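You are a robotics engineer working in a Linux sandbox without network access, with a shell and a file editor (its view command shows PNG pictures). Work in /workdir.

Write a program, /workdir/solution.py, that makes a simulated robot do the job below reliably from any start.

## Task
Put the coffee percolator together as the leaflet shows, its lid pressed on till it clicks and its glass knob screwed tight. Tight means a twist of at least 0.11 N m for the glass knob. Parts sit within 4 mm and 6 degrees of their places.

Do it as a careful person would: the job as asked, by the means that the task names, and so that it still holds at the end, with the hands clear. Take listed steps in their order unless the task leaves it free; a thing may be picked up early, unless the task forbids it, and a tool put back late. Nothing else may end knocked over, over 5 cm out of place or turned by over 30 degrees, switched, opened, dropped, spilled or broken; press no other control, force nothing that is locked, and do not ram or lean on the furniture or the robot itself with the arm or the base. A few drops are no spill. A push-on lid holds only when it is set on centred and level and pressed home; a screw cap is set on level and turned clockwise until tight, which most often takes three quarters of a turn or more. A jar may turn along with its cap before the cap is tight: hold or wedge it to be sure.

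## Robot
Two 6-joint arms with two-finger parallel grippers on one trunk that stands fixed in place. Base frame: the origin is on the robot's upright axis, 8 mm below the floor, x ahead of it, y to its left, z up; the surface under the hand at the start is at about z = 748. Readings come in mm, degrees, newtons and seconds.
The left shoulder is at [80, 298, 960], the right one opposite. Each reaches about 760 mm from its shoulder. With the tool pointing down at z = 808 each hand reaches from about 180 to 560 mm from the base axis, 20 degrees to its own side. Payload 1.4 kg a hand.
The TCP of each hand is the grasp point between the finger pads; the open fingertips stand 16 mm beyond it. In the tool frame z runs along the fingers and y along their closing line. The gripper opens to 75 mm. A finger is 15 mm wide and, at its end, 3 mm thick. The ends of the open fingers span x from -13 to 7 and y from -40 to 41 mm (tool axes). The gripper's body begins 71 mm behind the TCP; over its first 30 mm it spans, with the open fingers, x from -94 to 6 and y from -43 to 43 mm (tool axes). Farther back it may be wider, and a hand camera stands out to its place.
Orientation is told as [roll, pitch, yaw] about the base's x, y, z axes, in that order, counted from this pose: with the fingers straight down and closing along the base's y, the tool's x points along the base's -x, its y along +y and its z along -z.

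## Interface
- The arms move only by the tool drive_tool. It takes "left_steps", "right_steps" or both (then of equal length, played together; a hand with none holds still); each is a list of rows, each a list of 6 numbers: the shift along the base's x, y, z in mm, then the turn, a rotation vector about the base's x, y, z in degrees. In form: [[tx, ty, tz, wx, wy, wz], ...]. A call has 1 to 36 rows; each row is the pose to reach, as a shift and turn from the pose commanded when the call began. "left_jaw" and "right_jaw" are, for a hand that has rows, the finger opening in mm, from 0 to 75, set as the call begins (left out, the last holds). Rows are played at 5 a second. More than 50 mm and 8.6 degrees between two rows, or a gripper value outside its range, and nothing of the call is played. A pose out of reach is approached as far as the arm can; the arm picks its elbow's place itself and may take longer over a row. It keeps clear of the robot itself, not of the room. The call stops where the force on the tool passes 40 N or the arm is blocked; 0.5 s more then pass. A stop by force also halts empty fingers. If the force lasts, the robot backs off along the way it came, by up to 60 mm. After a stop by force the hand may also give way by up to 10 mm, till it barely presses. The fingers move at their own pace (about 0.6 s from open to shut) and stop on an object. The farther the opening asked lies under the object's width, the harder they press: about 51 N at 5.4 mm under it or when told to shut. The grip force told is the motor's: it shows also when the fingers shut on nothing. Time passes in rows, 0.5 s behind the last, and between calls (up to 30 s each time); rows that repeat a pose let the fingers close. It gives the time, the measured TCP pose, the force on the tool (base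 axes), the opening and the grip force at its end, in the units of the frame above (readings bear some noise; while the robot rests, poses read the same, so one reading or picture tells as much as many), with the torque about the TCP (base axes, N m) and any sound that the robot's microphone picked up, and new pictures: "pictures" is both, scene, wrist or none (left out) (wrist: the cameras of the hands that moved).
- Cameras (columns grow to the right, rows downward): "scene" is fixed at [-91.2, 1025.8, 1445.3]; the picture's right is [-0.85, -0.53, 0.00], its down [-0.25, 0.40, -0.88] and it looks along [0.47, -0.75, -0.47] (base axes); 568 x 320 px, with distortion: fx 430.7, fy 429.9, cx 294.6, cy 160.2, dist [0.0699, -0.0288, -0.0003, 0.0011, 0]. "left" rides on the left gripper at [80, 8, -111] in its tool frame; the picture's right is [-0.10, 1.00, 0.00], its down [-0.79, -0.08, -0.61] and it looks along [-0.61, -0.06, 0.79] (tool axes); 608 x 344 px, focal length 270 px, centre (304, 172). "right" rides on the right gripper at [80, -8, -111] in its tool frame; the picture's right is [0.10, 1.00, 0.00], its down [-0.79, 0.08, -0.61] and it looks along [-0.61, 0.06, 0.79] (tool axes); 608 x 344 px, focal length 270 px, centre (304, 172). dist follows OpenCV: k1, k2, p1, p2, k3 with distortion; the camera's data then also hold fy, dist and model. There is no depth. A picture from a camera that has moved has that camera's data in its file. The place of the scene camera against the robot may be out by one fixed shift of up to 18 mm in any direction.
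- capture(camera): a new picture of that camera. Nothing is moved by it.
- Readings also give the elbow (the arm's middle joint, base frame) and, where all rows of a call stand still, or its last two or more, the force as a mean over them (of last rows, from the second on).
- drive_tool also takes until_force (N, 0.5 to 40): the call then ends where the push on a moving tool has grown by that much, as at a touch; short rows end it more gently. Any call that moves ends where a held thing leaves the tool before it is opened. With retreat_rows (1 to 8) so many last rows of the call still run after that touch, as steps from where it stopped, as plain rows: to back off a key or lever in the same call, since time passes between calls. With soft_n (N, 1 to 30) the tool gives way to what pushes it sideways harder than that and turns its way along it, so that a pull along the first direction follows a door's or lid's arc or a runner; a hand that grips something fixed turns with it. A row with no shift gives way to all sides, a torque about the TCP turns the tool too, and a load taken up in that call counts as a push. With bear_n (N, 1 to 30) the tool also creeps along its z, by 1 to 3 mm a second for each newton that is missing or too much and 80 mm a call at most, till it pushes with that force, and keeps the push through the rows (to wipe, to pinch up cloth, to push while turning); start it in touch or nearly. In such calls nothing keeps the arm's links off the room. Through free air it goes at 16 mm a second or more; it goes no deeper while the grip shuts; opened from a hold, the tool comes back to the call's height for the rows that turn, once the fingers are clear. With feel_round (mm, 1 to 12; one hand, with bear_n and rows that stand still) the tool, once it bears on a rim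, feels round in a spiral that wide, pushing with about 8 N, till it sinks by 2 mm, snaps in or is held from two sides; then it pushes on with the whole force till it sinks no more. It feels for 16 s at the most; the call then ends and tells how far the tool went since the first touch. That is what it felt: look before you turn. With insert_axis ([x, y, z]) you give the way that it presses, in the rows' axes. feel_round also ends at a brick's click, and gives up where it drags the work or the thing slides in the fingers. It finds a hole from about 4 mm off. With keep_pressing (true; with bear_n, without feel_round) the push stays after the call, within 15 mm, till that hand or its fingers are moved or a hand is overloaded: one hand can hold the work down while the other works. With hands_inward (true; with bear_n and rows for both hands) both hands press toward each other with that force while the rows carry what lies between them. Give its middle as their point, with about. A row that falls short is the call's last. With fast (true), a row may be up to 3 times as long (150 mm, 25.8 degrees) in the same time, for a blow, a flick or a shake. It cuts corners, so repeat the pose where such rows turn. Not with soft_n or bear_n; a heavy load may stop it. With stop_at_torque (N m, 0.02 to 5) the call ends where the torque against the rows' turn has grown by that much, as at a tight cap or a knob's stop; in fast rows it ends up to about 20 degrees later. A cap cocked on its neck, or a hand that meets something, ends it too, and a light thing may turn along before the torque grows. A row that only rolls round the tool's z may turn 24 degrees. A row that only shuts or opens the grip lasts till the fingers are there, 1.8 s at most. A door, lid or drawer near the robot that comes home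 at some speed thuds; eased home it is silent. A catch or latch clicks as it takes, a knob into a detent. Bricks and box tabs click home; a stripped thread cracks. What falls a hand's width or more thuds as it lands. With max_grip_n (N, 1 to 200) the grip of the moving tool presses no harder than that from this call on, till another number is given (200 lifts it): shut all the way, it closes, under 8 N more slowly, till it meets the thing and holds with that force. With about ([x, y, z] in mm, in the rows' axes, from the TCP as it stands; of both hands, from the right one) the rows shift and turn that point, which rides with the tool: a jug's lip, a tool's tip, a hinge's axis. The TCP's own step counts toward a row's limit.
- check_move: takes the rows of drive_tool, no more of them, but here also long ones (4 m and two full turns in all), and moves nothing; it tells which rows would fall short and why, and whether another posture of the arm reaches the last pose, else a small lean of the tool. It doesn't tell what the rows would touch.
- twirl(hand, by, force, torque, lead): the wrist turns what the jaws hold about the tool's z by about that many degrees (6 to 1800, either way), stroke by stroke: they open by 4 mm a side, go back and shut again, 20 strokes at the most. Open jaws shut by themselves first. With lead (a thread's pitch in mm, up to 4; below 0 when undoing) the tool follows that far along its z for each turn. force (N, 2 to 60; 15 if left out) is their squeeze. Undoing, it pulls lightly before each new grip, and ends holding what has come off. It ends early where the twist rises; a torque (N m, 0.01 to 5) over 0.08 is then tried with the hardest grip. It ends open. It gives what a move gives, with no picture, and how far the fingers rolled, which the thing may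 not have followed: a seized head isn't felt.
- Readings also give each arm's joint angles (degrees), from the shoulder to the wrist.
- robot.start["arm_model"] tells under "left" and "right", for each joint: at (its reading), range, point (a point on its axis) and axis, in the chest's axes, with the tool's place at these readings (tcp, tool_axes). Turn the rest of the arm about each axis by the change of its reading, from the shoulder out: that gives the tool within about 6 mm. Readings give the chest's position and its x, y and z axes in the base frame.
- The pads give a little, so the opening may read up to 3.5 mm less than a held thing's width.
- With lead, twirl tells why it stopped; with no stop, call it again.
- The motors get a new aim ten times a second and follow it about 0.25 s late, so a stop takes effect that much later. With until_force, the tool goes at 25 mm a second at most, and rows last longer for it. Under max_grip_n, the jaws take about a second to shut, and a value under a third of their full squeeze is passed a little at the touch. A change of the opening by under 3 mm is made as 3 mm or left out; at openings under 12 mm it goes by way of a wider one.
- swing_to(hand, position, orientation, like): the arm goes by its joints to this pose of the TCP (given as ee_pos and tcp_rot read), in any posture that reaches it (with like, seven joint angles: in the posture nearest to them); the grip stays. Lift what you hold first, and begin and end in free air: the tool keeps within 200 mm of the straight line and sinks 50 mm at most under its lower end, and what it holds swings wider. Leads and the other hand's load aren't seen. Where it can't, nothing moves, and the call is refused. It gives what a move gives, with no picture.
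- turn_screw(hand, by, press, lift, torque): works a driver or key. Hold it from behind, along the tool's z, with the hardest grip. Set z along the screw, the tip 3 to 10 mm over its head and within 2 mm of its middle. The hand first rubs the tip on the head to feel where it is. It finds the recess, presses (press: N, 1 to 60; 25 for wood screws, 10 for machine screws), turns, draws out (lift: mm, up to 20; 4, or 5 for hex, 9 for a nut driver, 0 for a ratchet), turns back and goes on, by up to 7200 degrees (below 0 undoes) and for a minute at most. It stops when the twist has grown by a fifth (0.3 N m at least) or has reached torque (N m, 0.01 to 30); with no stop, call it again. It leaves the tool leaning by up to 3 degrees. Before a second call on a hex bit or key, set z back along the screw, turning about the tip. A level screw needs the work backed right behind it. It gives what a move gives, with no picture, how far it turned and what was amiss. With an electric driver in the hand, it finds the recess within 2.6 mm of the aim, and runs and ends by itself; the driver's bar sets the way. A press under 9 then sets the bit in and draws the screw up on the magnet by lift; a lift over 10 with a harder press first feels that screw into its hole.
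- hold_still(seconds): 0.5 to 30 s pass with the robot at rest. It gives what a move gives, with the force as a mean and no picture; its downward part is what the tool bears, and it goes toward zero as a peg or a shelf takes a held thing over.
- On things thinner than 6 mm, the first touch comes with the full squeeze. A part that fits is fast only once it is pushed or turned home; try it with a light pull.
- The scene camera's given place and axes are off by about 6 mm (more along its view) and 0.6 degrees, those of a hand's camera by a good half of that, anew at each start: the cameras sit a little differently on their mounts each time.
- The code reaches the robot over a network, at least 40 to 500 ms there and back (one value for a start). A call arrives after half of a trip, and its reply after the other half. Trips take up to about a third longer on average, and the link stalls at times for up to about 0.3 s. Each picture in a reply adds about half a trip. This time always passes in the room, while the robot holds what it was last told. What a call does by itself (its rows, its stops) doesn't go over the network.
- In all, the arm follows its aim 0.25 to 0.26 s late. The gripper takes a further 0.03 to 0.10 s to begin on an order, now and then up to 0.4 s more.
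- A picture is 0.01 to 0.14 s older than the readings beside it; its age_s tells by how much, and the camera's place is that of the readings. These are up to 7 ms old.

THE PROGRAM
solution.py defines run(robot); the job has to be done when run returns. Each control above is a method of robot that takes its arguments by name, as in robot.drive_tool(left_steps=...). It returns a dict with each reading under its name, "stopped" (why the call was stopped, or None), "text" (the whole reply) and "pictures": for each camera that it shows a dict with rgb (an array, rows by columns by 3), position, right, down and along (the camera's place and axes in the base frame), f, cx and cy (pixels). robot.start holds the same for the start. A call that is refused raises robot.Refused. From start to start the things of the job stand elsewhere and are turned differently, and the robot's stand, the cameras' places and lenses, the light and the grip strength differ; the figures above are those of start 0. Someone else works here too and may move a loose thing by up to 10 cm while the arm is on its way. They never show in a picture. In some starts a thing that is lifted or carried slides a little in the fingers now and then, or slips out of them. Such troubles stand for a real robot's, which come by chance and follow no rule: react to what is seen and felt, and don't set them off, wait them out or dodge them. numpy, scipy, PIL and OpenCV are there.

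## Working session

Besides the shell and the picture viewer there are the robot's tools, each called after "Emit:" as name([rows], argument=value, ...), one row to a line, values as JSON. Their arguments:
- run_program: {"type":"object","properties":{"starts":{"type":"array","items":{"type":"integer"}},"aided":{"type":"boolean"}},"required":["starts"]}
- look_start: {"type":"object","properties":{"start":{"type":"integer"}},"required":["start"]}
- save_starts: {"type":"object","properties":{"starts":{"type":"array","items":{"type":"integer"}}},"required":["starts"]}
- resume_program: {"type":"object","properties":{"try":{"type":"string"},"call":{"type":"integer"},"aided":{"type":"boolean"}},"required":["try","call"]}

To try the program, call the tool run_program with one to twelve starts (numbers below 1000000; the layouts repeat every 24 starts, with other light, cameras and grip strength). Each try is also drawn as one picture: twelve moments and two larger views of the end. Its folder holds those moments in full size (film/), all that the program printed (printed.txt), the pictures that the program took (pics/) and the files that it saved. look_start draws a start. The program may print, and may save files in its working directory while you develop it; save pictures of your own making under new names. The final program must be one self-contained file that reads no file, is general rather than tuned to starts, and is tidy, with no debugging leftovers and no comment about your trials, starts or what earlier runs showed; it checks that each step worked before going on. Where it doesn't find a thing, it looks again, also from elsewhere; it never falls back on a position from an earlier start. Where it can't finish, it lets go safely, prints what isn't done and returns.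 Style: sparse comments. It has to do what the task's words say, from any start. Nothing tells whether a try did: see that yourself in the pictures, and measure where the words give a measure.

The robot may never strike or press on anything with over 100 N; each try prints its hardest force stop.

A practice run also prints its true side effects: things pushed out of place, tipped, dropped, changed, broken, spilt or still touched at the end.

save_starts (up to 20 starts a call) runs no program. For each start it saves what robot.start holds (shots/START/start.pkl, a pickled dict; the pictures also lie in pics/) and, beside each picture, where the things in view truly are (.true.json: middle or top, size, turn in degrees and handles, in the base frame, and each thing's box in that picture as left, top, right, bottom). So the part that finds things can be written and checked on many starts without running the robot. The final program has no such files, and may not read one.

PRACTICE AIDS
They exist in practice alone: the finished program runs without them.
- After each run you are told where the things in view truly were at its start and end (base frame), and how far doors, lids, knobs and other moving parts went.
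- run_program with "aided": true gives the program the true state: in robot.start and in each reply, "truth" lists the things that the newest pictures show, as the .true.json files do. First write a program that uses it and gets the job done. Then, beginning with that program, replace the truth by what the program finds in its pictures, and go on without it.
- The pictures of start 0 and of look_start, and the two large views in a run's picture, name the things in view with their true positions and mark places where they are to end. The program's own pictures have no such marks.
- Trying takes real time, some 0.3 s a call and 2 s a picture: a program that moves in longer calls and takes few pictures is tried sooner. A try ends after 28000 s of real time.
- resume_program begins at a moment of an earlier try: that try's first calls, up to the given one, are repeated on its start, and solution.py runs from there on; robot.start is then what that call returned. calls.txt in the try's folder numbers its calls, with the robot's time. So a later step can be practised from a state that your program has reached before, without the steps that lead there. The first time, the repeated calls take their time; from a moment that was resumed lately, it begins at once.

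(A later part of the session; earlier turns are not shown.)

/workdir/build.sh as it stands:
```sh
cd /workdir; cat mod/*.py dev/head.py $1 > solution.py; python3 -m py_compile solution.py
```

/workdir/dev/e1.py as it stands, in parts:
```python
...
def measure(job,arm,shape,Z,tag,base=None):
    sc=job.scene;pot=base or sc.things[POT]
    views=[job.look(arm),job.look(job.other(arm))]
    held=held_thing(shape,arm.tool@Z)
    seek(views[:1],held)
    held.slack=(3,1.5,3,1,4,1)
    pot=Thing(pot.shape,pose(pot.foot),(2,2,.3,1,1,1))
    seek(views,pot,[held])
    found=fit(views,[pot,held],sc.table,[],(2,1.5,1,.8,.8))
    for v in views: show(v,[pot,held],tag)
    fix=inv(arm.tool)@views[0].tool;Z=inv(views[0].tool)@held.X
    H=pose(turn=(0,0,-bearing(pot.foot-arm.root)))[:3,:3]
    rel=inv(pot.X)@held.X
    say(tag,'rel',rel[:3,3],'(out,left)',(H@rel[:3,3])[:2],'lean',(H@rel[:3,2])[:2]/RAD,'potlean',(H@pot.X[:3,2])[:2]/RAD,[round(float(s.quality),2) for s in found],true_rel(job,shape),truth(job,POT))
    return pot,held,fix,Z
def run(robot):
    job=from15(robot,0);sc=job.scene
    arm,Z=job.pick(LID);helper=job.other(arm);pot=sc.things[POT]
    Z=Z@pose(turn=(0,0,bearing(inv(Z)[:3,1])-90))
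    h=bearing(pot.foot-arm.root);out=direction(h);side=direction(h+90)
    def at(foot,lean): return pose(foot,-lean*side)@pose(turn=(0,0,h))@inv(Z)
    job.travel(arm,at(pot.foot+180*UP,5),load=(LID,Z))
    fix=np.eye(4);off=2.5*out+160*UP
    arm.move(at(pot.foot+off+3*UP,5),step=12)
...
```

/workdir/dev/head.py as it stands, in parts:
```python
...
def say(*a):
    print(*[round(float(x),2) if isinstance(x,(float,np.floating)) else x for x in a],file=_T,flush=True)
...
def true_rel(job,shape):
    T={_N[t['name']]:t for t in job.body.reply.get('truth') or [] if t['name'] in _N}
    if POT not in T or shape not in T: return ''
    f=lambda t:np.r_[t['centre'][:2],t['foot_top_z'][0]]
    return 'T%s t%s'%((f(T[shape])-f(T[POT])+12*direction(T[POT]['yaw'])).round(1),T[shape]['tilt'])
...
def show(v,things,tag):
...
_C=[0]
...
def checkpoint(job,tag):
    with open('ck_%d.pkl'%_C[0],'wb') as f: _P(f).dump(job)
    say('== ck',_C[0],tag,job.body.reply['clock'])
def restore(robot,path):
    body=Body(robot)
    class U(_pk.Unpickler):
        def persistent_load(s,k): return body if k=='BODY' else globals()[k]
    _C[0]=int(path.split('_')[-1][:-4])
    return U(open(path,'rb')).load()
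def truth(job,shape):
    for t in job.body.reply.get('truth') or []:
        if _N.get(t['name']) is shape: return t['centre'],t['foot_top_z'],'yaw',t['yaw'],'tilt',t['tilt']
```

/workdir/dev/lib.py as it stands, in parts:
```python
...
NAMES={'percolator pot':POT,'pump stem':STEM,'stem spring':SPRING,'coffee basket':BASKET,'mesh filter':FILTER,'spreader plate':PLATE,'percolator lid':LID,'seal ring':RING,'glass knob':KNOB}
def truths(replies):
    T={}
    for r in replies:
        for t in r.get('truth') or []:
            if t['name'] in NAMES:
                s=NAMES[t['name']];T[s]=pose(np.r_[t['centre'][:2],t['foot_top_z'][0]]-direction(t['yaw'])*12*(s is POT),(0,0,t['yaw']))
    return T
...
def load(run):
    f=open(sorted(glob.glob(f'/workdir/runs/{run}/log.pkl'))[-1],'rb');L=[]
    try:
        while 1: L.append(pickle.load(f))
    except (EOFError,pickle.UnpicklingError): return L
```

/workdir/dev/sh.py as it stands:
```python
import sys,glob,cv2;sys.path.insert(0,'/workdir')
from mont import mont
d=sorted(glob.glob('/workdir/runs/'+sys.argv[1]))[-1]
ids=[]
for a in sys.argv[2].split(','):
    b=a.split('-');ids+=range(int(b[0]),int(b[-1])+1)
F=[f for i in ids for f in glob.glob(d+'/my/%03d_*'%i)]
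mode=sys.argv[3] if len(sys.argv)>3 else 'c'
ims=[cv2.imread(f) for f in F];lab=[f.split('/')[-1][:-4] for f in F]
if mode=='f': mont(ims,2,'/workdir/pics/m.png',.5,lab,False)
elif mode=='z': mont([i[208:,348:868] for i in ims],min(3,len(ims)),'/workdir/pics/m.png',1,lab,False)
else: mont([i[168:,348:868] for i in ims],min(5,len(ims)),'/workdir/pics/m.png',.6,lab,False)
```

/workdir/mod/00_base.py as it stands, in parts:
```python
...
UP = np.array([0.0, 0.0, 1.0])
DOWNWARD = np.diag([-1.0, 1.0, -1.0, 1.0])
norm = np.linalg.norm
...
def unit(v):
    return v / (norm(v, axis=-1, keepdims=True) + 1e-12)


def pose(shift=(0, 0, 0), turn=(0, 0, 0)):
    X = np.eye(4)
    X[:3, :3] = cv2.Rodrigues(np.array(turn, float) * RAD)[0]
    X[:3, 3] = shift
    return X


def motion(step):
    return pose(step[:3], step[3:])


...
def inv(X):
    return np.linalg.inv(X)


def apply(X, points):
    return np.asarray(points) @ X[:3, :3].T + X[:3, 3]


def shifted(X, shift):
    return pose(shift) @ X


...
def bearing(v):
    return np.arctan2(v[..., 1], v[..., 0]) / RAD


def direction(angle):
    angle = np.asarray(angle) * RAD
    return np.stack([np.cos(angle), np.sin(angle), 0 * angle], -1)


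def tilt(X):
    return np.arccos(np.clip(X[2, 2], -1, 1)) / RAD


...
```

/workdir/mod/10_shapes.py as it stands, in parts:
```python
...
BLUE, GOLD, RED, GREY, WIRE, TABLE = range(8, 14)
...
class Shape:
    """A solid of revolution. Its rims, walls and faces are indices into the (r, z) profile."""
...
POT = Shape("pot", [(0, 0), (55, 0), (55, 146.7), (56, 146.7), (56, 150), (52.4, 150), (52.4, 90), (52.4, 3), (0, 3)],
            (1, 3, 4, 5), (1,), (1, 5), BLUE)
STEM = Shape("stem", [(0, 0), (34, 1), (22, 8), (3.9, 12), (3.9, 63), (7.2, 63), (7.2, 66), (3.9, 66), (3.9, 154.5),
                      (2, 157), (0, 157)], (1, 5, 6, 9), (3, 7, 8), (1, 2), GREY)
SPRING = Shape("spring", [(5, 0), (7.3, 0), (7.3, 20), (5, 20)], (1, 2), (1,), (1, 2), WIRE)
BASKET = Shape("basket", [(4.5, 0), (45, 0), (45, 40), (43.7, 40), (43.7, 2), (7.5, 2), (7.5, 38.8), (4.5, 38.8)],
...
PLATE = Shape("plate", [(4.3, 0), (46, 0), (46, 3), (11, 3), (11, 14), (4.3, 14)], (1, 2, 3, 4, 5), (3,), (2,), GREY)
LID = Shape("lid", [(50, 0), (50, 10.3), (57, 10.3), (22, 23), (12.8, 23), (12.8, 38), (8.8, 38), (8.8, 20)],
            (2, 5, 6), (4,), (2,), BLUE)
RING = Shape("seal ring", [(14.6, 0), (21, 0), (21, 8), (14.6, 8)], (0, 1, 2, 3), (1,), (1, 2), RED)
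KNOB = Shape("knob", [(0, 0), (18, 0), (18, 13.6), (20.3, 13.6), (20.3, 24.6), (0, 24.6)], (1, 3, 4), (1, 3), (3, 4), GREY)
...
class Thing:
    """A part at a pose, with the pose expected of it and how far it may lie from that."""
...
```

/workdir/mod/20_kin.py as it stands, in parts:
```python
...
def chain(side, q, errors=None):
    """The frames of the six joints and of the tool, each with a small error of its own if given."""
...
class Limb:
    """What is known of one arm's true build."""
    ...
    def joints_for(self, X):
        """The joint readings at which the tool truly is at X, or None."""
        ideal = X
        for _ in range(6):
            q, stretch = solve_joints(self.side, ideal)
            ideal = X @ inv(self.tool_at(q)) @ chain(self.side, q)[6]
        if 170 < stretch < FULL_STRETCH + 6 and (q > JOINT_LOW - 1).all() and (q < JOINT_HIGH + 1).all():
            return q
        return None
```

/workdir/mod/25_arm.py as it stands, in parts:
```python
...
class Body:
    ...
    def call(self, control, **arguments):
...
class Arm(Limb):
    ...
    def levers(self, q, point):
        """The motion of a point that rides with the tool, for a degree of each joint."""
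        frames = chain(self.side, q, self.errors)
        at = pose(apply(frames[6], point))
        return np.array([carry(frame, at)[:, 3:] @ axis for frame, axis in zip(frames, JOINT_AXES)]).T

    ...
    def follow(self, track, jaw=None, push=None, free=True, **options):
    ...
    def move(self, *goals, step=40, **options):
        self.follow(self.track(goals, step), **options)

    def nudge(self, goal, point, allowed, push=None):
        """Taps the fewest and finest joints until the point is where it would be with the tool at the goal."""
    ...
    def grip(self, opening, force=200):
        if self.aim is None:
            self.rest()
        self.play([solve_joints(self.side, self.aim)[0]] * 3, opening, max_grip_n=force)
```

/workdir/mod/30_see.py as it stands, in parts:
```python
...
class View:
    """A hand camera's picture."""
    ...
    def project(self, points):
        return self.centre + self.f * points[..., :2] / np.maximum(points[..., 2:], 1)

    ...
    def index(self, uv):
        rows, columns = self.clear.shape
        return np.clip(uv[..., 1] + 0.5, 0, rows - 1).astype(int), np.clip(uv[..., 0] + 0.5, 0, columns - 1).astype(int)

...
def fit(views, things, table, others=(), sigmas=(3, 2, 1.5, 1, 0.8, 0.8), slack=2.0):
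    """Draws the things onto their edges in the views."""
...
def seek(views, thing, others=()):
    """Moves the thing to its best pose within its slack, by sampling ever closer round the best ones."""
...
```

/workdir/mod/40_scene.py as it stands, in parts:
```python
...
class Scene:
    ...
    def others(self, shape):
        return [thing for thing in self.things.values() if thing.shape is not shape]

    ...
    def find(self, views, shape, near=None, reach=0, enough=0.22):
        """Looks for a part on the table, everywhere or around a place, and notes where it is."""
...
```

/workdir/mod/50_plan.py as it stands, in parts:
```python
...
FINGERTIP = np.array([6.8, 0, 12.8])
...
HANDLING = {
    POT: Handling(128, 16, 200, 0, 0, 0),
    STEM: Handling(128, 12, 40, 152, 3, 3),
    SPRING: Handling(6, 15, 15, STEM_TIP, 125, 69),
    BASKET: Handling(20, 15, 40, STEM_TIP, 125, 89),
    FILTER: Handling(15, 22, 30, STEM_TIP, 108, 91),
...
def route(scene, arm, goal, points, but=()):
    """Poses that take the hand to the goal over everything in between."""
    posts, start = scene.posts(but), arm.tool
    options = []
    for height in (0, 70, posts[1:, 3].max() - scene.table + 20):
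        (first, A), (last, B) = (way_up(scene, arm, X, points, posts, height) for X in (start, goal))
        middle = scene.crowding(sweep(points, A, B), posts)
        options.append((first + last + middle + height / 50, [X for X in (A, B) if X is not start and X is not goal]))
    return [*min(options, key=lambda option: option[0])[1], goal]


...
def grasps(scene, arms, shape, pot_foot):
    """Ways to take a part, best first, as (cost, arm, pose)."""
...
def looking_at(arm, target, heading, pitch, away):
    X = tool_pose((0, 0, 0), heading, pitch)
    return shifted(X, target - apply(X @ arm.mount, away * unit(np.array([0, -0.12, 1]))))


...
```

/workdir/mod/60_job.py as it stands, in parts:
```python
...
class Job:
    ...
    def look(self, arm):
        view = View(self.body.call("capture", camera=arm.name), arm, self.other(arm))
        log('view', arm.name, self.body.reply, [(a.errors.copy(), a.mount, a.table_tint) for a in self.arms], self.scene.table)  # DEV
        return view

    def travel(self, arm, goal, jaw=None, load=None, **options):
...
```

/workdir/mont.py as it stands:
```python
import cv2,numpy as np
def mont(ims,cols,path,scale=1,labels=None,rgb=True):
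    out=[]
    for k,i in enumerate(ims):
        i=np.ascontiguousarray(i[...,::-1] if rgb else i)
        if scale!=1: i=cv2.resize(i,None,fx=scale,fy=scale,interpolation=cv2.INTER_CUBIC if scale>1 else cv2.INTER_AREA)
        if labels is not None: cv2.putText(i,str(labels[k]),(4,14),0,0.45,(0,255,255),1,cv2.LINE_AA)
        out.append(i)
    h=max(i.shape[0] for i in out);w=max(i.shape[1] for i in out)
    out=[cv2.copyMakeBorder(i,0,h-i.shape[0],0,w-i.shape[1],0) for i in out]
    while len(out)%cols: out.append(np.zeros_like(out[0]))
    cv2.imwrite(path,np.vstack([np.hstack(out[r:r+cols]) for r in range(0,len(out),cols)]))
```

View /workdir/pics/m.png

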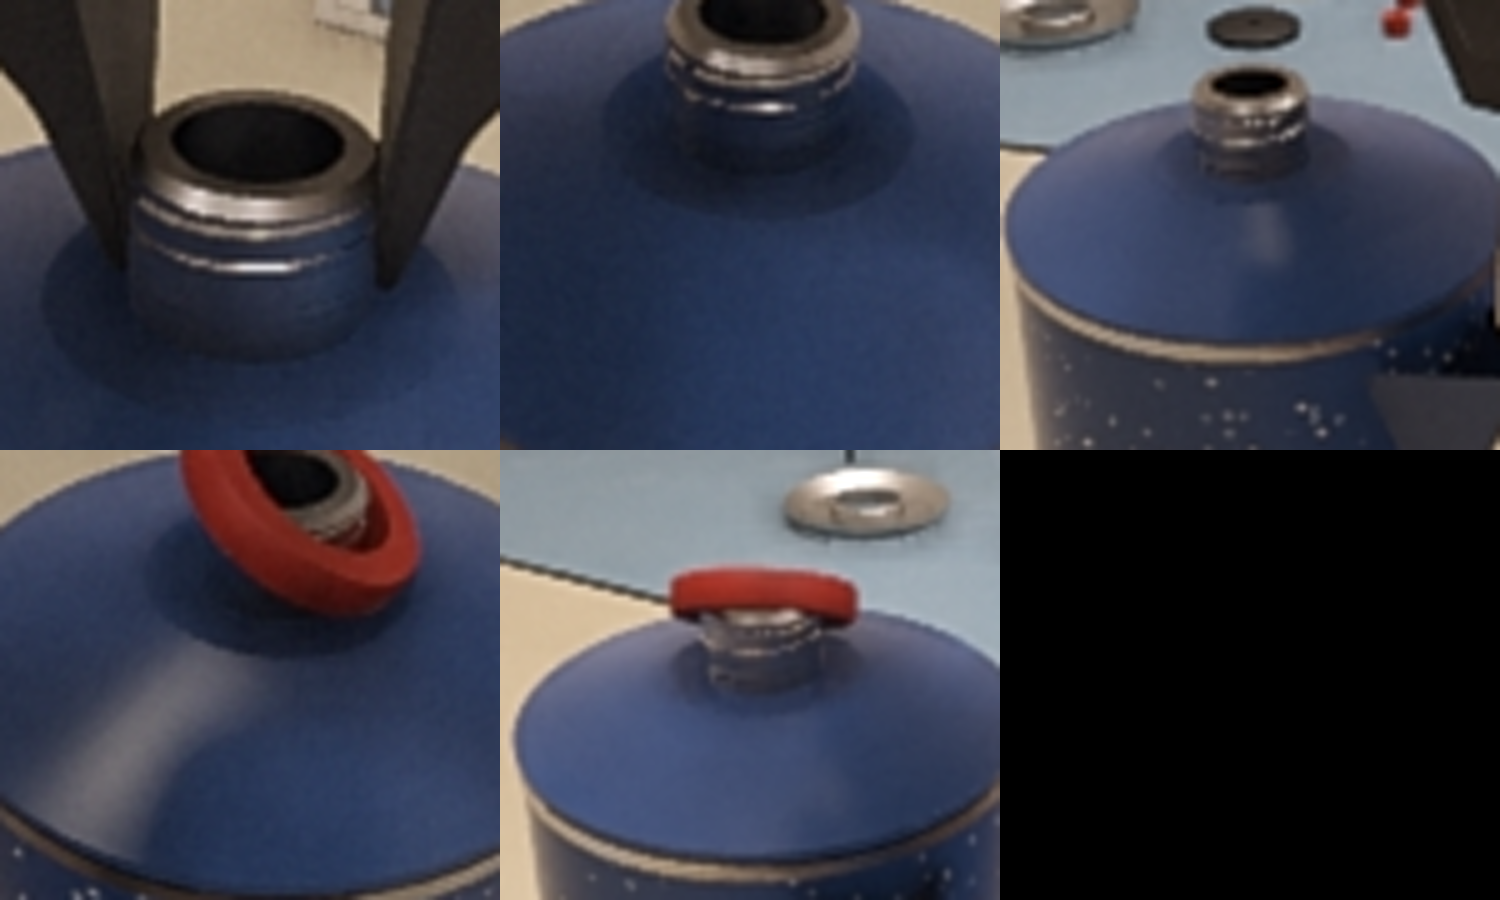

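```bash
cd /workdir && cat >> dev/lib.py <<'E'
def views_of(run):
    V=[]
    L=[l for l in load(run) if l[0]=='view']
    first={h:[l for l in L if l[1]==h][0][2] for h in('left','right')}
    for l in L:
        A=[Limb(h,first[h]) for h in('left','right')]
        for a,s in zip(A,l[3]): a.errors,a.mount,a.table_tint=s
        k=l[1]=='right';v=View(l[2],A[k],A[1-k]);v.table=l[4];v.reply=l[2];v.clock=l[2]['clock']
        v.T={NAMES[t['name']]:t for t in l[2].get('truth') or [] if t['name'] in NAMES};V.append(v)
    return V
def tfoot(t,s): return np.r_[t['centre'][:2],t['foot_top_z'][0]]-direction(t['yaw'])*13*(s is POT)
def rzmap(pairs,R,Z0,Z1,step=.25,arc=100,scale=3):
    rs=np.arange(1,R,step);zs=np.arange(Z1,Z0,-step);M=np.zeros((len(zs),len(rs)));N=M+1e-9
    for v,t in pairs:
        Z=inv(v.X)@t.X;eye=inv(Z)[:3,3]
        gx,gy=(cv2.Sobel(v.image,-1,*o,scale=1/8)/v.light[...,None] for o in((1,0),(0,1)))
        for a in bearing(eye)+np.linspace(-arc,arc,41):
            P=rs[None,:,None]*direction(a)+zs[:,None,None]*UP
            uv=v.project(apply(Z,P));n=unit(v.project(apply(Z,P+.1*direction(a+90)))-uv)
            g=[cv2.remap(x,uv.astype('f4'),None,cv2.INTER_CUBIC) for x in(gx,gy)]
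            e=norm(g[0]*n[...,1:]-g[1]*n[...,:1],axis=2)-1.5*norm(g[0]*n[...,:1]+g[1]*n[...,1:],axis=2)
            ok=v.clear[v.index(uv)];M+=np.sign(e)*np.sqrt(abs(e))*ok;N=N+ok
    M=M/(N+5);im=cv2.applyColorMap((np.clip(M/M.max(),0,1)**1.5*255).astype('u1'),cv2.COLORMAP_INFERNO)[...,::-1]
    im=np.ascontiguousarray(cv2.resize(im,None,fx=scale,fy=scale));k=scale/step
    for z in range(int(Z0//5+1)*5,int(Z1),5): cv2.putText(im,str(z),(6,int((Z1-z)*k)+4),0,.35,(255,255,255));cv2.line(im,(0,int((Z1-z)*k)),(5,int((Z1-z)*k)),(255,255,255))
    for r in range(5,int(R),5): cv2.putText(im,str(r),(int((r-1)*k)-5,16),0,.35,(255,255,255));cv2.line(im,(int((r-1)*k),0),(int((r-1)*k),5),(255,255,255))
    cv2.polylines(im,[np.array([((r-1)*k+1,(Z1-z)*k+1) for r,z in pairs[0][1].shape.profile]).astype('i4')],True,(0,255,255))
    return im
E
cat > t.py <<'E'
exec(open('/workdir/dev/lib.py').read())
V=views_of('015_start42')[12:]+views_of('018_start42')
ims=[]
for s,R,Z1 in((LID,62,42),(PLATE,50,18),(STEM,38,20),(RING,25,12),(SPRING,12,24),(KNOB,25,35)):
    P=[]
    for v in V:
        if s in v.T and v.T[s]['foot_top_z'][0]<749:
            f=tfoot(v.T[s],s);d=norm(v.X[:3,3]-f)
            if d<(330 if s in(STEM,KNOB) else 230):
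                t=Thing(s,pose([*f[:2],v.table]),(2,2,.2,.1,.1,1));seek([v],t);F=fit([v],[t],v.table,sigmas=(1.5,1,.8),slack=.5)
                if F and F[0].share>.5: P.append((v,t));print(s.name,round(d),t.foot-f,round(F[0].quality,2),end='; ')
    print()
    if P: ims.append(rzmap(P,R,-4,Z1,scale=2))
mont(ims,3,'pics/m.png')
E
python3 t.py
```

```text
lid 210 [ 2.61 -1.07  1.14] 0.84; lid 157 [ 2.55 -1.99  1.23] 0.73; lid 213 [ 2.93 -1.3   1.24] 0.8; lid 159 [ 2.91 -1.45  1.32] 0.69; 
plate 196 [ 6.53 -3.62  1.32] 0.52; plate 144 [ 2.93 -1.04  1.11] 0.41; 

seal ring 224 [ 8.19 -1.56  1.2 ] 0.85; seal ring 178 [7.29 2.12 1.38] 0.81; seal ring 217 [8.54 0.8  1.28] 0.87; seal ring 194 [6.64 2.97 1.11] 0.86; seal ring 142 [2.99 0.12 1.08] 0.41; 
spring 202 [ 2.75 -1.31  1.02] 0.62; spring 147 [ 1.54 -0.01  1.  ] 0.49; 
knob 326 [ 2.53 -2.93  0.83] 0.27; knob 324 [ 3.56 -2.26  0.85] 0.22; knob 322 [ 3.48 -1.53  0.85] 0.22; knob 328 [1.61 0.44 1.12] 0.31; knob 187 [-0.47 -1.39  0.84] 0.39; knob 136 [ 1.33 -1.05  0.73] 0.36; knob 190 [-0.11 -0.99  0.85] 0.37; 
```

View /workdir/pics/m.png

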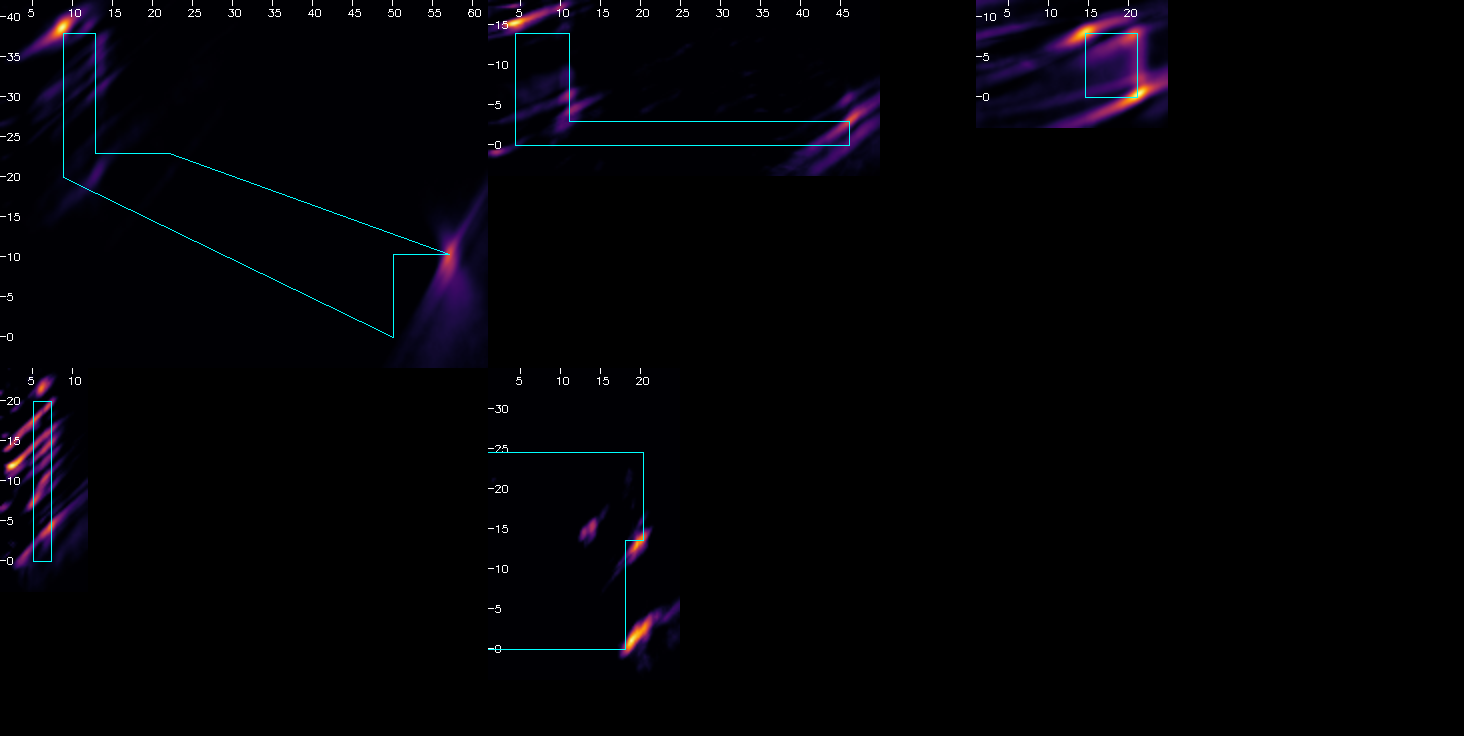

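```bash
cd /workdir && python3 - <<'E'
p='/workdir/mod/10_shapes.py';s=open(p).read()
a=s.index('LID = Shape');b=s.index('RING = Shape')
s=s[:a]+'''LID = Shape("lid", [(51.5, 0), (51.5, 8), (57, 8), (57, 10.2), (22, 20.5), (13, 20.5), (13, 36), (11, 38), (8.7, 38.2), (8.7, 18)],
            (0, 3, 7, 8), (5,), (3,), BLUE)
CLOSED_POT = Shape("pot", [*POT.profile[:5], *(LID.profile[2:] + (0, 142)), (0, 160)], (1, 3, 6, 10, 11), (1, 8), (1, 6), BLUE)
'''+s[b:]
open(p,'w').write(s)
p='/workdir/mod/20_kin.py';s=open(p).read()
s=s.replace("503.0","511.0").replace("FULL_STRETCH + 6","FULL_STRETCH + 3")
open(p,'w').write(s)
E
python3 - <<'E'
s=open('/workdir/dev/e1.py').read()
s=s[:s.index('def run(robot)')]
s=s.replace("rel=inv(pot.X)@held.X","rel=inv(pot.X)@held.X").replace(",truth(job,POT))",",truth(job,POT)[2:],truth(job,shape)[2:4])")
s+='''
def pick2(job,shape,hold=0,force=None):
    sc=job.scene;hd=HANDLING[shape]
    cost,arm,X=grasps(sc,job.arms,shape,sc.things[POT].foot)[0]
    say(shape.name,arm.name,cost,tilt(X@DOWNWARD))
    old=sc.things[shape]
    job.travel(arm,X@pose((0,0,-55)),jaw=hd.width+22)
    views=[];thing=Thing(shape,old.X,(4,4,2.5,.3,.3,1),False)
    for k in range(4):
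        views.append(job.look(arm))
        if k==0: seek(views,thing)
        found=fit(views[:1]+views[1:][-1:],[thing],sc.table,sc.others(shape),slack=.7)
        show(views[-1],[thing],'pick')
        goal=shifted(X,thing.foot-old.foot)@inv(motion(views[-1].station.fix))
        e=apply(goal,FINGERTIP)-apply(arm.tool,FINGERTIP)
        say(' pick',[round(float(s.quality),2) for s in found],thing.foot-old.foot,e)
        if k and abs(e).max()<1.5: break
        if k==0: arm.move(shifted(goal,2*UP),step=15)
        arm.nudge(goal,FINGERTIP,(1.2,1.2,1,2,2,6))
    Z=inv(views[-1].tool)@thing.X;Z[1,3]=0
    Z=Z@pose(turn=(0,0,bearing(inv(Z)[:3,1])-90))
    arm.grip(hold,force or hd.force);say(' grip',arm.opening,job.body.reply[arm.name+'_grasp_force'])
    del sc.things[shape]
    arm.move(shifted(goal,12*UP),shifted(goal@pose((0,0,-40)),20*UP),step=20)
    return arm,Z
def hover(job,arm,shape,Z,z,turn=0):
    sc=job.scene;pot=Thing(CLOSED_POT,sc.things[POT].X);h=bearing(pot.foot-arm.root)+turn
    at=lambda foot:pose(foot,(0,0,h))@inv(Z)
    job.travel(arm,at(pot.foot+(z+25)*UP),load=(shape,Z))
    arm.move(at(pot.foot+(z+5)*UP),step=12)
    for k in range(4):
        pot,held,fix,Z=measure(job,arm,shape,Z,'hover',pot)
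        L=arm.levers(arm.q,Z[:3,3])[:3,1]
        e=pot.top+(z-180)*L/L[2]-held.foot
        if norm(e[:2])<.8 and abs(e[2])<2.5: break
        arm.nudge(at(held.foot+e)@inv(fix),Z[:3,3],(.5,.5,2,1.2,1.2,8))
    return pot,held,fix,Z
def dip(arm,Z,d):
    q=arm.q
    arm.follow(q+np.outer((d/3,d*2/3,d),(0,1,0,0,0,0))/-arm.levers(q,Z[:3,3])[2,1],free=False)
'''
open('/workdir/dev/e0.py','w').write(s)
E
cat > dev/e2.py <<'E'
def run(robot):
    job=restore(robot,'/workdir/runs/018_start42/ck_40.pkl');sc=job.scene;_C[0]=315
    job.body.call('hold_still',seconds=.5)
    HANDLING[RING].grip_height=2
    arm,Z=pick2(job,RING,39.5,200)
    pot,held,fix,Z=hover(job,arm,RING,Z,185)
    dip(arm,Z,10);pot,held,fix,Z=measure(job,arm,RING,Z,'dip',pot)
    dip(arm,Z,9);pot,held,fix,Z=measure(job,arm,RING,Z,'dip',pot)
    say(job.body.reply[arm.name+'_ft_force'])
    arm.grip(56)
    arm.move(shifted(arm.tool,40*UP),step=15)
    arm.move(looking_at(arm,pot.foot+150*UP,bearing(pot.foot-arm.root),20,200),jaw=75)
    for a in job.arms: show(job.look(a),[],'end')
    say(true_rel(job,RING),true_rel(job,STEM),truth(job,POT))
    checkpoint(job,'ring done')
    k=sc.things[KNOB].foot
    job.travel(arm,looking_at(arm,k,bearing(k-arm.root),20,200),jaw=75)
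    v=job.look(arm);sc.find([v],KNOB,k,110,.05);show(v,[sc.things[KNOB]],'knob');say(truth(job,KNOB))
    HANDLING[KNOB].grip_height=13
    arm,Z=pick2(job,KNOB)
    pot,held,fix,Z=hover(job,arm,KNOB,Z,185,30)
    dip(arm,Z,12);pot,held,fix,Z=measure(job,arm,KNOB,Z,'dip',pot)
    job.x=arm,pot,held,fix,Z
    checkpoint(job,'knob on')
E
cat dev/e0.py dev/e2.py > /tmp/e.py; sh build.sh /tmp/e.py
```

```text
(no output)
```

Emit:
resume_program(try="018_start42", call=315, aided=true)

```text
start 42: the program ran to its end; ended at 438 s after 92 calls; force stops 0; side effects: perk knob is still touched; picture: runs/019_start42/film.png
truly, at the start (base frame, mm): percolator pot middle [428.0, -59.0, 822.0], turned -28.0 degrees; pump stem middle [630.0, 14.0, 826.0], turned -86.0 degrees; stem spring middle [348.0, 68.0, 757.0], turned -145.0 degrees; coffee basket middle [537.0, 176.0, 767.0], turned -89.0 degrees; mesh filter middle [407.0, 137.0, 764.0], turned -81.0 degrees; spreader plate middle [683.0, -201.0, 754.0], turned 155.0 degrees; seal ring middle [682.0, -79.0, 751.0], turned -19.0 degrees; percolator lid middle [523.0, -252.0, 766.0], turned -76.0 degrees; glass knob middle [413.0, -212.0, 763.0], turned -80.0 degrees; cover thumb nut middle [384.0, 381.0, 753.0], turned -84.0 degrees
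truly, at the end (base frame, mm): percolator pot middle [545.0, -17.0, 798.0], turned -83.0 degrees; seal ring middle [408.0, -49.0, 751.0], turned -165.0 degrees; percolator lid middle [629.0, 5.0, 804.0], turned -83.0 degrees; glass knob middle [420.0, -47.0, 932.0], turned -17.0 degrees; cover thumb nut middle [384.0, 381.0, 753.0], turned -84.0 degrees; cover thumb nut middle [375.0, 456.0, 753.0], turned -84.0 degrees; panel cover middle [564.0, 346.0, 779.0], turned 6.0 degrees; spares holder middle [358.0, 655.0, 757.0], turned -84.0 degrees; fuse panel middle [534.0, 564.0, 798.0], turned -84.0 degrees
```

```bash
cd /workdir && d=$(ls -d runs/*|tail -1); cut -c1-300 $d/log.txt; cat $d/printed.txt | tail -5; python3 dev/sh.py ${d#runs/} 1-30 c
```

```text
seal ring right 11.39 48.0
#1 pick [0.88] [7.62 1.86 1.02] [ 41.27  27.84 -34.19]
#2 pick [0.8, 0.71] [5.12 1.09 2.03] [-3.66 -0.24 -0.54]
#3 pick [0.77, 0.71] [4.85 1.15 2.19] [-1.27 -0.31 -0.38]
 grip 39.2 0.4
#4#5hover rel [  3.04  -0.35 190.23] (out,left) [ 2.31 -2.01] lean [-0.16 -0.91] potlean [0.28 1.16] [0.15, 0.7, 0.08, 0.33] T[-128.5  -49.9  229. ] t1 ('yaw', -83.0, 'tilt', 90) ('yaw', -19.0)
#6#7hover rel [ -1.32  -2.   184.09] (out,left) [-2.23 -0.89] lean [ 0.06 -0.93] potlean [1.03 0.94] [0.28, 0.7, 0.09, 0.23] T[-131.5  -49.9  224. ] t1 ('yaw', -83.0, 'tilt', 90) ('yaw', -18.0)
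#8#9hover rel [ -1.37   8.56 186.24] (out,left) [3.68 7.84] lean [0.16 0.13] potlean [ 0.22 -0.45] [0.17, 0.73, 0.09, 0.28] T[-129.5  -47.9  226. ] t0 ('yaw', -83.0, 'tilt', 90) ('yaw', -18.0)
#10#11hover rel [ -1.03  -3.91 184.55] (out,left) [-3.06 -2.64] lean [-0.24 -0.04] potlean [1.21 0.18] [0.29, 0.73, 0.07, 0.27] T[-129.5  -54.9  225. ] t1 ('yaw', -83.0, 'tilt', 90) ('yaw', -19.0)
#12#13dip rel [  6.79   2.89 175.23] (out,left) [ 7.23 -1.45] lean [ 1.27 -0.2 ] potlean [-0.04  0.57] [0.25, 0.76, 0.11, 0.25] T[-127.5  -51.9  215. ] t1 ('yaw', -83.0, 'tilt', 90) ('yaw', -17.0)
#14#15dip rel [  7.52   2.56 164.94] (out,left) [ 7.65 -2.16] lean [2.21 0.37] potlean [0.17 0.26] [0.25, 0.76, 0.11, 0.24] T[-128.5  -52.9  205. ] t3 ('yaw', -83.0, 'tilt', 90) ('yaw', -17.0)
[-1.2, 1.3, -0.2]
  ! 368 heard: thud
#16#17T[-135.5  -43.9   39. ] t180 T[10.5  2.1 28. ] t83 ([545.0, -17.0, 798.0], [708.0, 888.0], 'yaw', -83.0, 'tilt', 90)
== ck 372 ring done 400.3
  find knob 0.14 [ 399.6  -274.36  748.12] 0.38
#18([400.0, -274.0, 763.0], [747.0, 778.0], 'yaw', -80.0, 'tilt', 0)
knob right 0.0 24.0
#19 pick [0.44] [ 1.79 -0.63 -0.87] [ 23.78   1.56 -50.8 ]
#20 pick [0.44, 0.4] [ 2.5  -0.98 -1.23] [ 1.48 -0.72  0.28]
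 grip 39.6 21.4
#21#22hover rel [ -4.3   -4.1  191.41] (out,left) [-5.86 -0.94] lean [0.82 1.45] potlean [ 0.52 -0.44] [0.21, 0.61, 0.13] T[-127.5  -50.9  228. ] t0 ('yaw', -83.0, 'tilt', 90) ('yaw', -20.0)
#23#24hover rel [ -3.07  -0.94 187.57] (out,left) [-3.07  0.96] lean [0.56 1.46] potlean [ 0.94 -0.55] [0.19, 0.62, 0.13] T[-123.5  -45.9  224. ] t1 ('yaw', -83.0, 'tilt', 90) ('yaw', -19.0)
#25#26hover rel [  1.81  -2.17 185.44] (out,left) [ 0.26 -2.81] lean [0.39 0.09] potlean [0.69 0.06] [0.17, 0.63, 0.12] T[-120.5  -45.9  220. ] t2 ('yaw', -83.0, 'tilt', 90) ('yaw', -17.0)
#27#28hover rel [  0.36   0.43 185.22] (out,left) [0.54 0.16] lean [0.14 0.97] potlean [ 0.6  -0.15] [0.17, 0.64, 0.13] T[-122.5  -41.9  220. ] t2 ('yaw', -83.0, 'tilt', 90) ('yaw', -17.0)
#29#30dip rel [  4.8    0.46 172.4 ] (out,left) [ 4.22 -2.35] lean [2.8  0.16] potlean [-0.46  0.62] [0.2, 0.65, 0.1] T[-123.5  -41.9  208. ] t2 ('yaw', -83.0, 'tilt', 90) ('yaw', -17.0)
== ck 407 knob on 438.2
```

```bash
cd /workdir && python3 - <<'E'
exec(open('/workdir/dev/lib.py').read())
L=load('019_start42')
for l in L[:16]:
    if l[0]=='view': print('view',l[2]['clock'],[(t['centre'],t['tilt']) for t in l[2]['truth'] if t['name']=='percolator pot'])
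    if l[0]=='move':
        print('move');
        for q in l[2]:
            X=chain(-1,q)[6];print('   ',X[:3,3],'cam',apply(X,(80,0,-111)))
E
python3 -c "
import cv2
im=cv2.imread('/workdir/runs/019_start42/film.png');print(im.shape);cv2.imwrite('/workdir/pics/m.png',im[:im.shape[0]*55//100])"
```

```text
move
    [419.23 -84.94 943.06] cam [ 322.29 -149.65 1014.73]
    [456.62 -88.27 940.03] cam [ 355.83 -155.57 1003.53]
    [494.08 -91.57 937.01] cam [ 389.88 -161.13  992.01]
    [531.6  -94.86 934.  ] cam [ 424.47 -166.32  980.23]
    [569.18 -98.14 931.  ] cam [ 459.61 -171.15  968.23]
    [ 606.83 -101.43  928.03] cam [ 495.32 -175.61  956.06]
    [ 644.55 -104.72  925.09] cam [ 531.62 -179.69  943.76]
    [ 644.24 -104.47  892.44] cam [ 531.31 -179.43  911.1 ]
    [ 643.95 -104.21  859.81] cam [ 531.01 -179.16  878.46]
    [ 643.67 -103.92  827.19] cam [ 530.73 -178.87  845.82]
    [ 643.48 -103.71  804.35] cam [ 530.54 -178.65  822.98]
    [ 643.4  -103.61  794.57] cam [ 530.45 -178.56  813.19]
view 348.6 [([546.0, -23.0, 797.0], 90)]
move
    [653.78 -99.17 784.94] cam [ 539.84 -172.48  804.03]
    [664.08 -92.03 776.89] cam [ 550.47 -165.9   795.8 ]
    [674.38 -84.9  768.83] cam [ 561.11 -159.32  787.56]
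    [681.62 -79.91 763.18] cam [ 568.57 -154.71  781.79]
    [684.72 -77.77 760.76] cam [ 571.78 -152.74  779.32]
view 363.0 [([545.0, -17.0, 798.0], 90)]
(1000, 1280, 3)
```

View /workdir/pics/m.png

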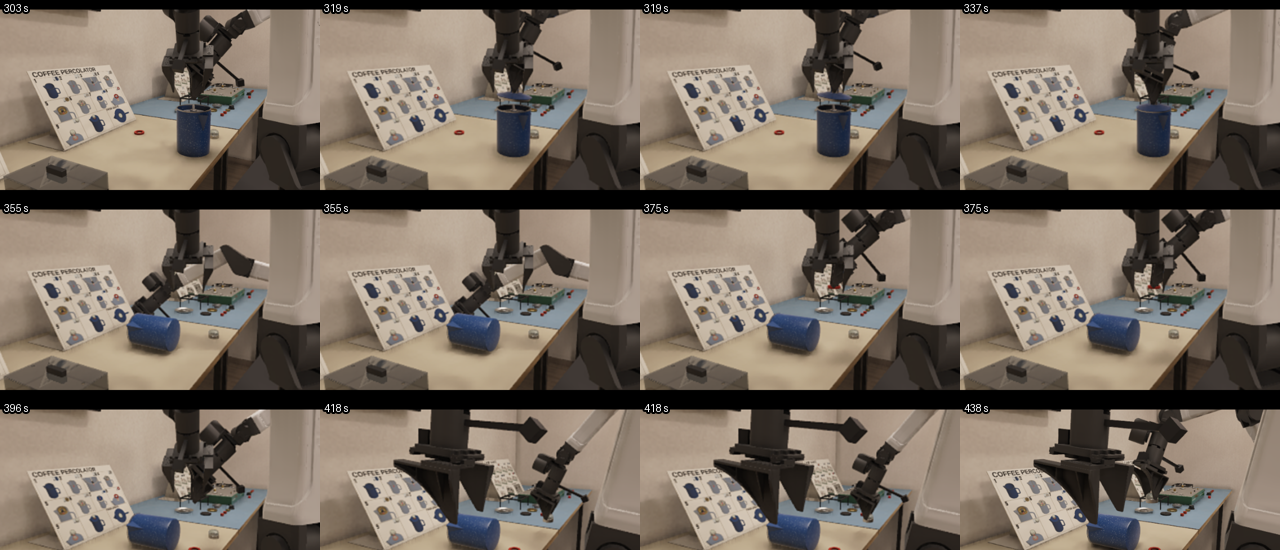

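```bash
cd /workdir
python3 - <<'E'
p='/workdir/mod/50_plan.py';s=open(p).read()
s=s.replace("posts[1:, 3].max() - scene.table + 20","posts[1:, 3].max() - scene.table + 32")
open(p,'w').write(s)
p='/workdir/dev/e2.py';s=open(p).read()
s=s.replace("    HANDLING[RING].grip","    sc.things[LID]=Thing(LID,shifted(sc.things[POT].X,142*UP),on_table=False)\n    HANDLING[RING].grip")
open(p,'w').write(s)
E
cat dev/e0.py dev/e2.py > /tmp/e.py; sh build.sh /tmp/e.py
```

```text
(no output)
```

Emit:
resume_program(try="018_start42", call=315, aided=true)

```text
start 42: the program ran to its end; ended at 441 s after 93 calls; force stops 0; side effects: perk knob is still touched; picture: runs/020_start42/film.png
truly, at the start (base frame, mm): percolator pot middle [428.0, -59.0, 822.0], turned -28.0 degrees; pump stem middle [630.0, 14.0, 826.0], turned -86.0 degrees; stem spring middle [348.0, 68.0, 757.0], turned -145.0 degrees; coffee basket middle [537.0, 176.0, 767.0], turned -89.0 degrees; mesh filter middle [407.0, 137.0, 764.0], turned -81.0 degrees; spreader plate middle [683.0, -201.0, 754.0], turned 155.0 degrees; seal ring middle [682.0, -79.0, 751.0], turned -19.0 degrees; percolator lid middle [523.0, -252.0, 766.0], turned -76.0 degrees; glass knob middle [413.0, -212.0, 763.0], turned -80.0 degrees; cover thumb nut middle [384.0, 381.0, 753.0], turned -84.0 degrees
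truly, at the end (base frame, mm): percolator pot middle [428.0, -59.0, 822.0], turned -28.0 degrees; seal ring middle [670.0, -141.0, 751.0], turned -21.0 degrees; percolator lid middle [416.0, -53.0, 908.0], turned -44.0 degrees; glass knob middle [418.0, -48.0, 943.0], turned -25.0 degrees; cover thumb nut middle [384.0, 381.0, 753.0], turned -84.0 degrees; cover thumb nut middle [375.0, 456.0, 753.0], turned -84.0 degrees; panel cover middle [564.0, 346.0, 779.0], turned 6.0 degrees; spares holder middle [358.0, 655.0, 757.0], turned -84.0 degrees; fuse panel middle [534.0, 564.0, 798.0], turned -84.0 degrees
```

```bash
cd /workdir && d=$(ls -d runs/*|tail -1); cut -c1-300 $d/log.txt; cat $d/printed.txt | tail -5; python3 dev/sh.py ${d#runs/} 3,6-30 c
```

```text
seal ring right 11.39 48.0
#1 pick [0.89] [7.1  3.77 1.08] [ 40.87  29.4  -34.19]
#2 pick [0.84, 0.83] [6.56 2.44 1.81] [-2.5  -2.33 -0.5 ]
#3 pick [0.86, 0.88] [6.1  3.21 1.77] [-0.65  0.41 -0.53]
 grip 40.0 0.2
#4#5hover rel [  2.36   2.33 187.21] (out,left) [3.27 0.58] lean [-2.79 -0.22] potlean [0.14 0.2 ] [0.66, 0.15, 0.74, 0.21] T[252.6 -87.6   0. ] t0 ('yaw', -28.0, 'tilt', 0) ('yaw', -21.0)
#6#7hover rel [  0.64  -0.5  182.73] (out,left) [ 0.25 -0.77] lean [4.03 0.09] potlean [-0.05  0.23] [0.61, 0.31, 0.74, 0.27] T[252.6 -87.6   0. ] t0 ('yaw', -28.0, 'tilt', 0) ('yaw', -21.0)
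#8#9hover rel [  0.72  -0.01 182.29] (out,left) [ 0.58 -0.42] lean [-4.25  0.23] potlean [-0.11  0.16] [0.68, 0.25, 0.73, 0.24] T[252.6 -87.6   0. ] t0 ('yaw', -28.0, 'tilt', 0) ('yaw', -21.0)
#10#11hover rel [  0.38   3.3  178.61] (out,left) [2.18 2.51] lean [ 2.82 -0.35] potlean [-0.08 -0.24] [0.58, 0.3, 0.71, 0.28] T[252.6 -87.6   0. ] t0 ('yaw', -28.0, 'tilt', 0) ('yaw', -21.0)
#12#13dip rel [ -2.22  -4.05 171.11] (out,left) [-4.12 -2.08] lean [ 3.93 -0.55] potlean [0.43 0.27] [0.64, 0.41, 0.74, 0.29] T[252.6 -87.6   0. ] t0 ('yaw', -28.0, 'tilt', 0) ('yaw', -21.0)
#14#15dip rel [ -1.31  -2.87 163.53] (out,left) [-2.71 -1.62] lean [ 9.58 -1.54] potlean [0.42 0.3 ] [0.65, 0.39, 0.74, 0.21] T[252.6 -87.6   0. ] t0 ('yaw', -28.0, 'tilt', 0) ('yaw', -21.0)
[-1.2, -0.8, -0.6]
#16#17T[252.6 -87.6   0. ] t0  ([428.0, -59.0, 822.0], [747.0, 897.0], 'yaw', -28.0, 'tilt', 0)
== ck 380 ring done 408.6
  find knob 0.06 [ 414.58 -214.8   748.12] 0.37
#18([413.0, -212.0, 763.0], [747.0, 778.0], 'yaw', -80.0, 'tilt', 0)
knob right 0.0 24.0
#19 pick [0.43] [ 0.47  2.71 -1.78] [ 18.36   6.09 -54.38]
#20 pick [0.44, 0.46] [ 1.45  2.83 -2.25] [1.57 0.39 0.41]
#21 pick [0.44, 0.45] [ 1.29  2.62 -2.34] [0.58 0.31 0.17]
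 grip 39.6 20.6
#22#23hover rel [ -3.71  -5.23 195.07] (out,left) [-6.03 -2.18] lean [0.67 0.14] potlean [ 0.26 -0.07] [0.89, 0.51, 0.92] T[ -2.4  -1.6 193. ] t0 ('yaw', -28.0, 'tilt', 0) ('yaw', -29.0)
#24#25hover rel [ -0.34  -1.45 184.55] (out,left) [-1.11 -1.  ] lean [1.01 0.05] potlean [ 0.29 -0.05] [0.91, 0.57, 0.92] T[  0.6   4.4 181. ] t1 ('yaw', -28.0, 'tilt', 0) ('yaw', -26.0)
#26#27hover rel [  0.23   0.08 184.9 ] (out,left) [ 0.23 -0.06] lean [0.44 0.09] potlean [ 0.27 -0.07] [0.92, 0.6, 0.93] T[  0.6   5.4 182. ] t1 ('yaw', -28.0, 'tilt', 0) ('yaw', -25.0)
#28#29dip rel [ -0.23  -0.44 183.66] (out,left) [-0.44 -0.23] lean [1.19 0.59] potlean [ 0.34 -0.05] [0.92, 0.61, 0.91] T[  0.6   5.4 180. ] t0 ('yaw', -28.0, 'tilt', 0) ('yaw', -25.0)
== ck 408 knob on 440.7
```

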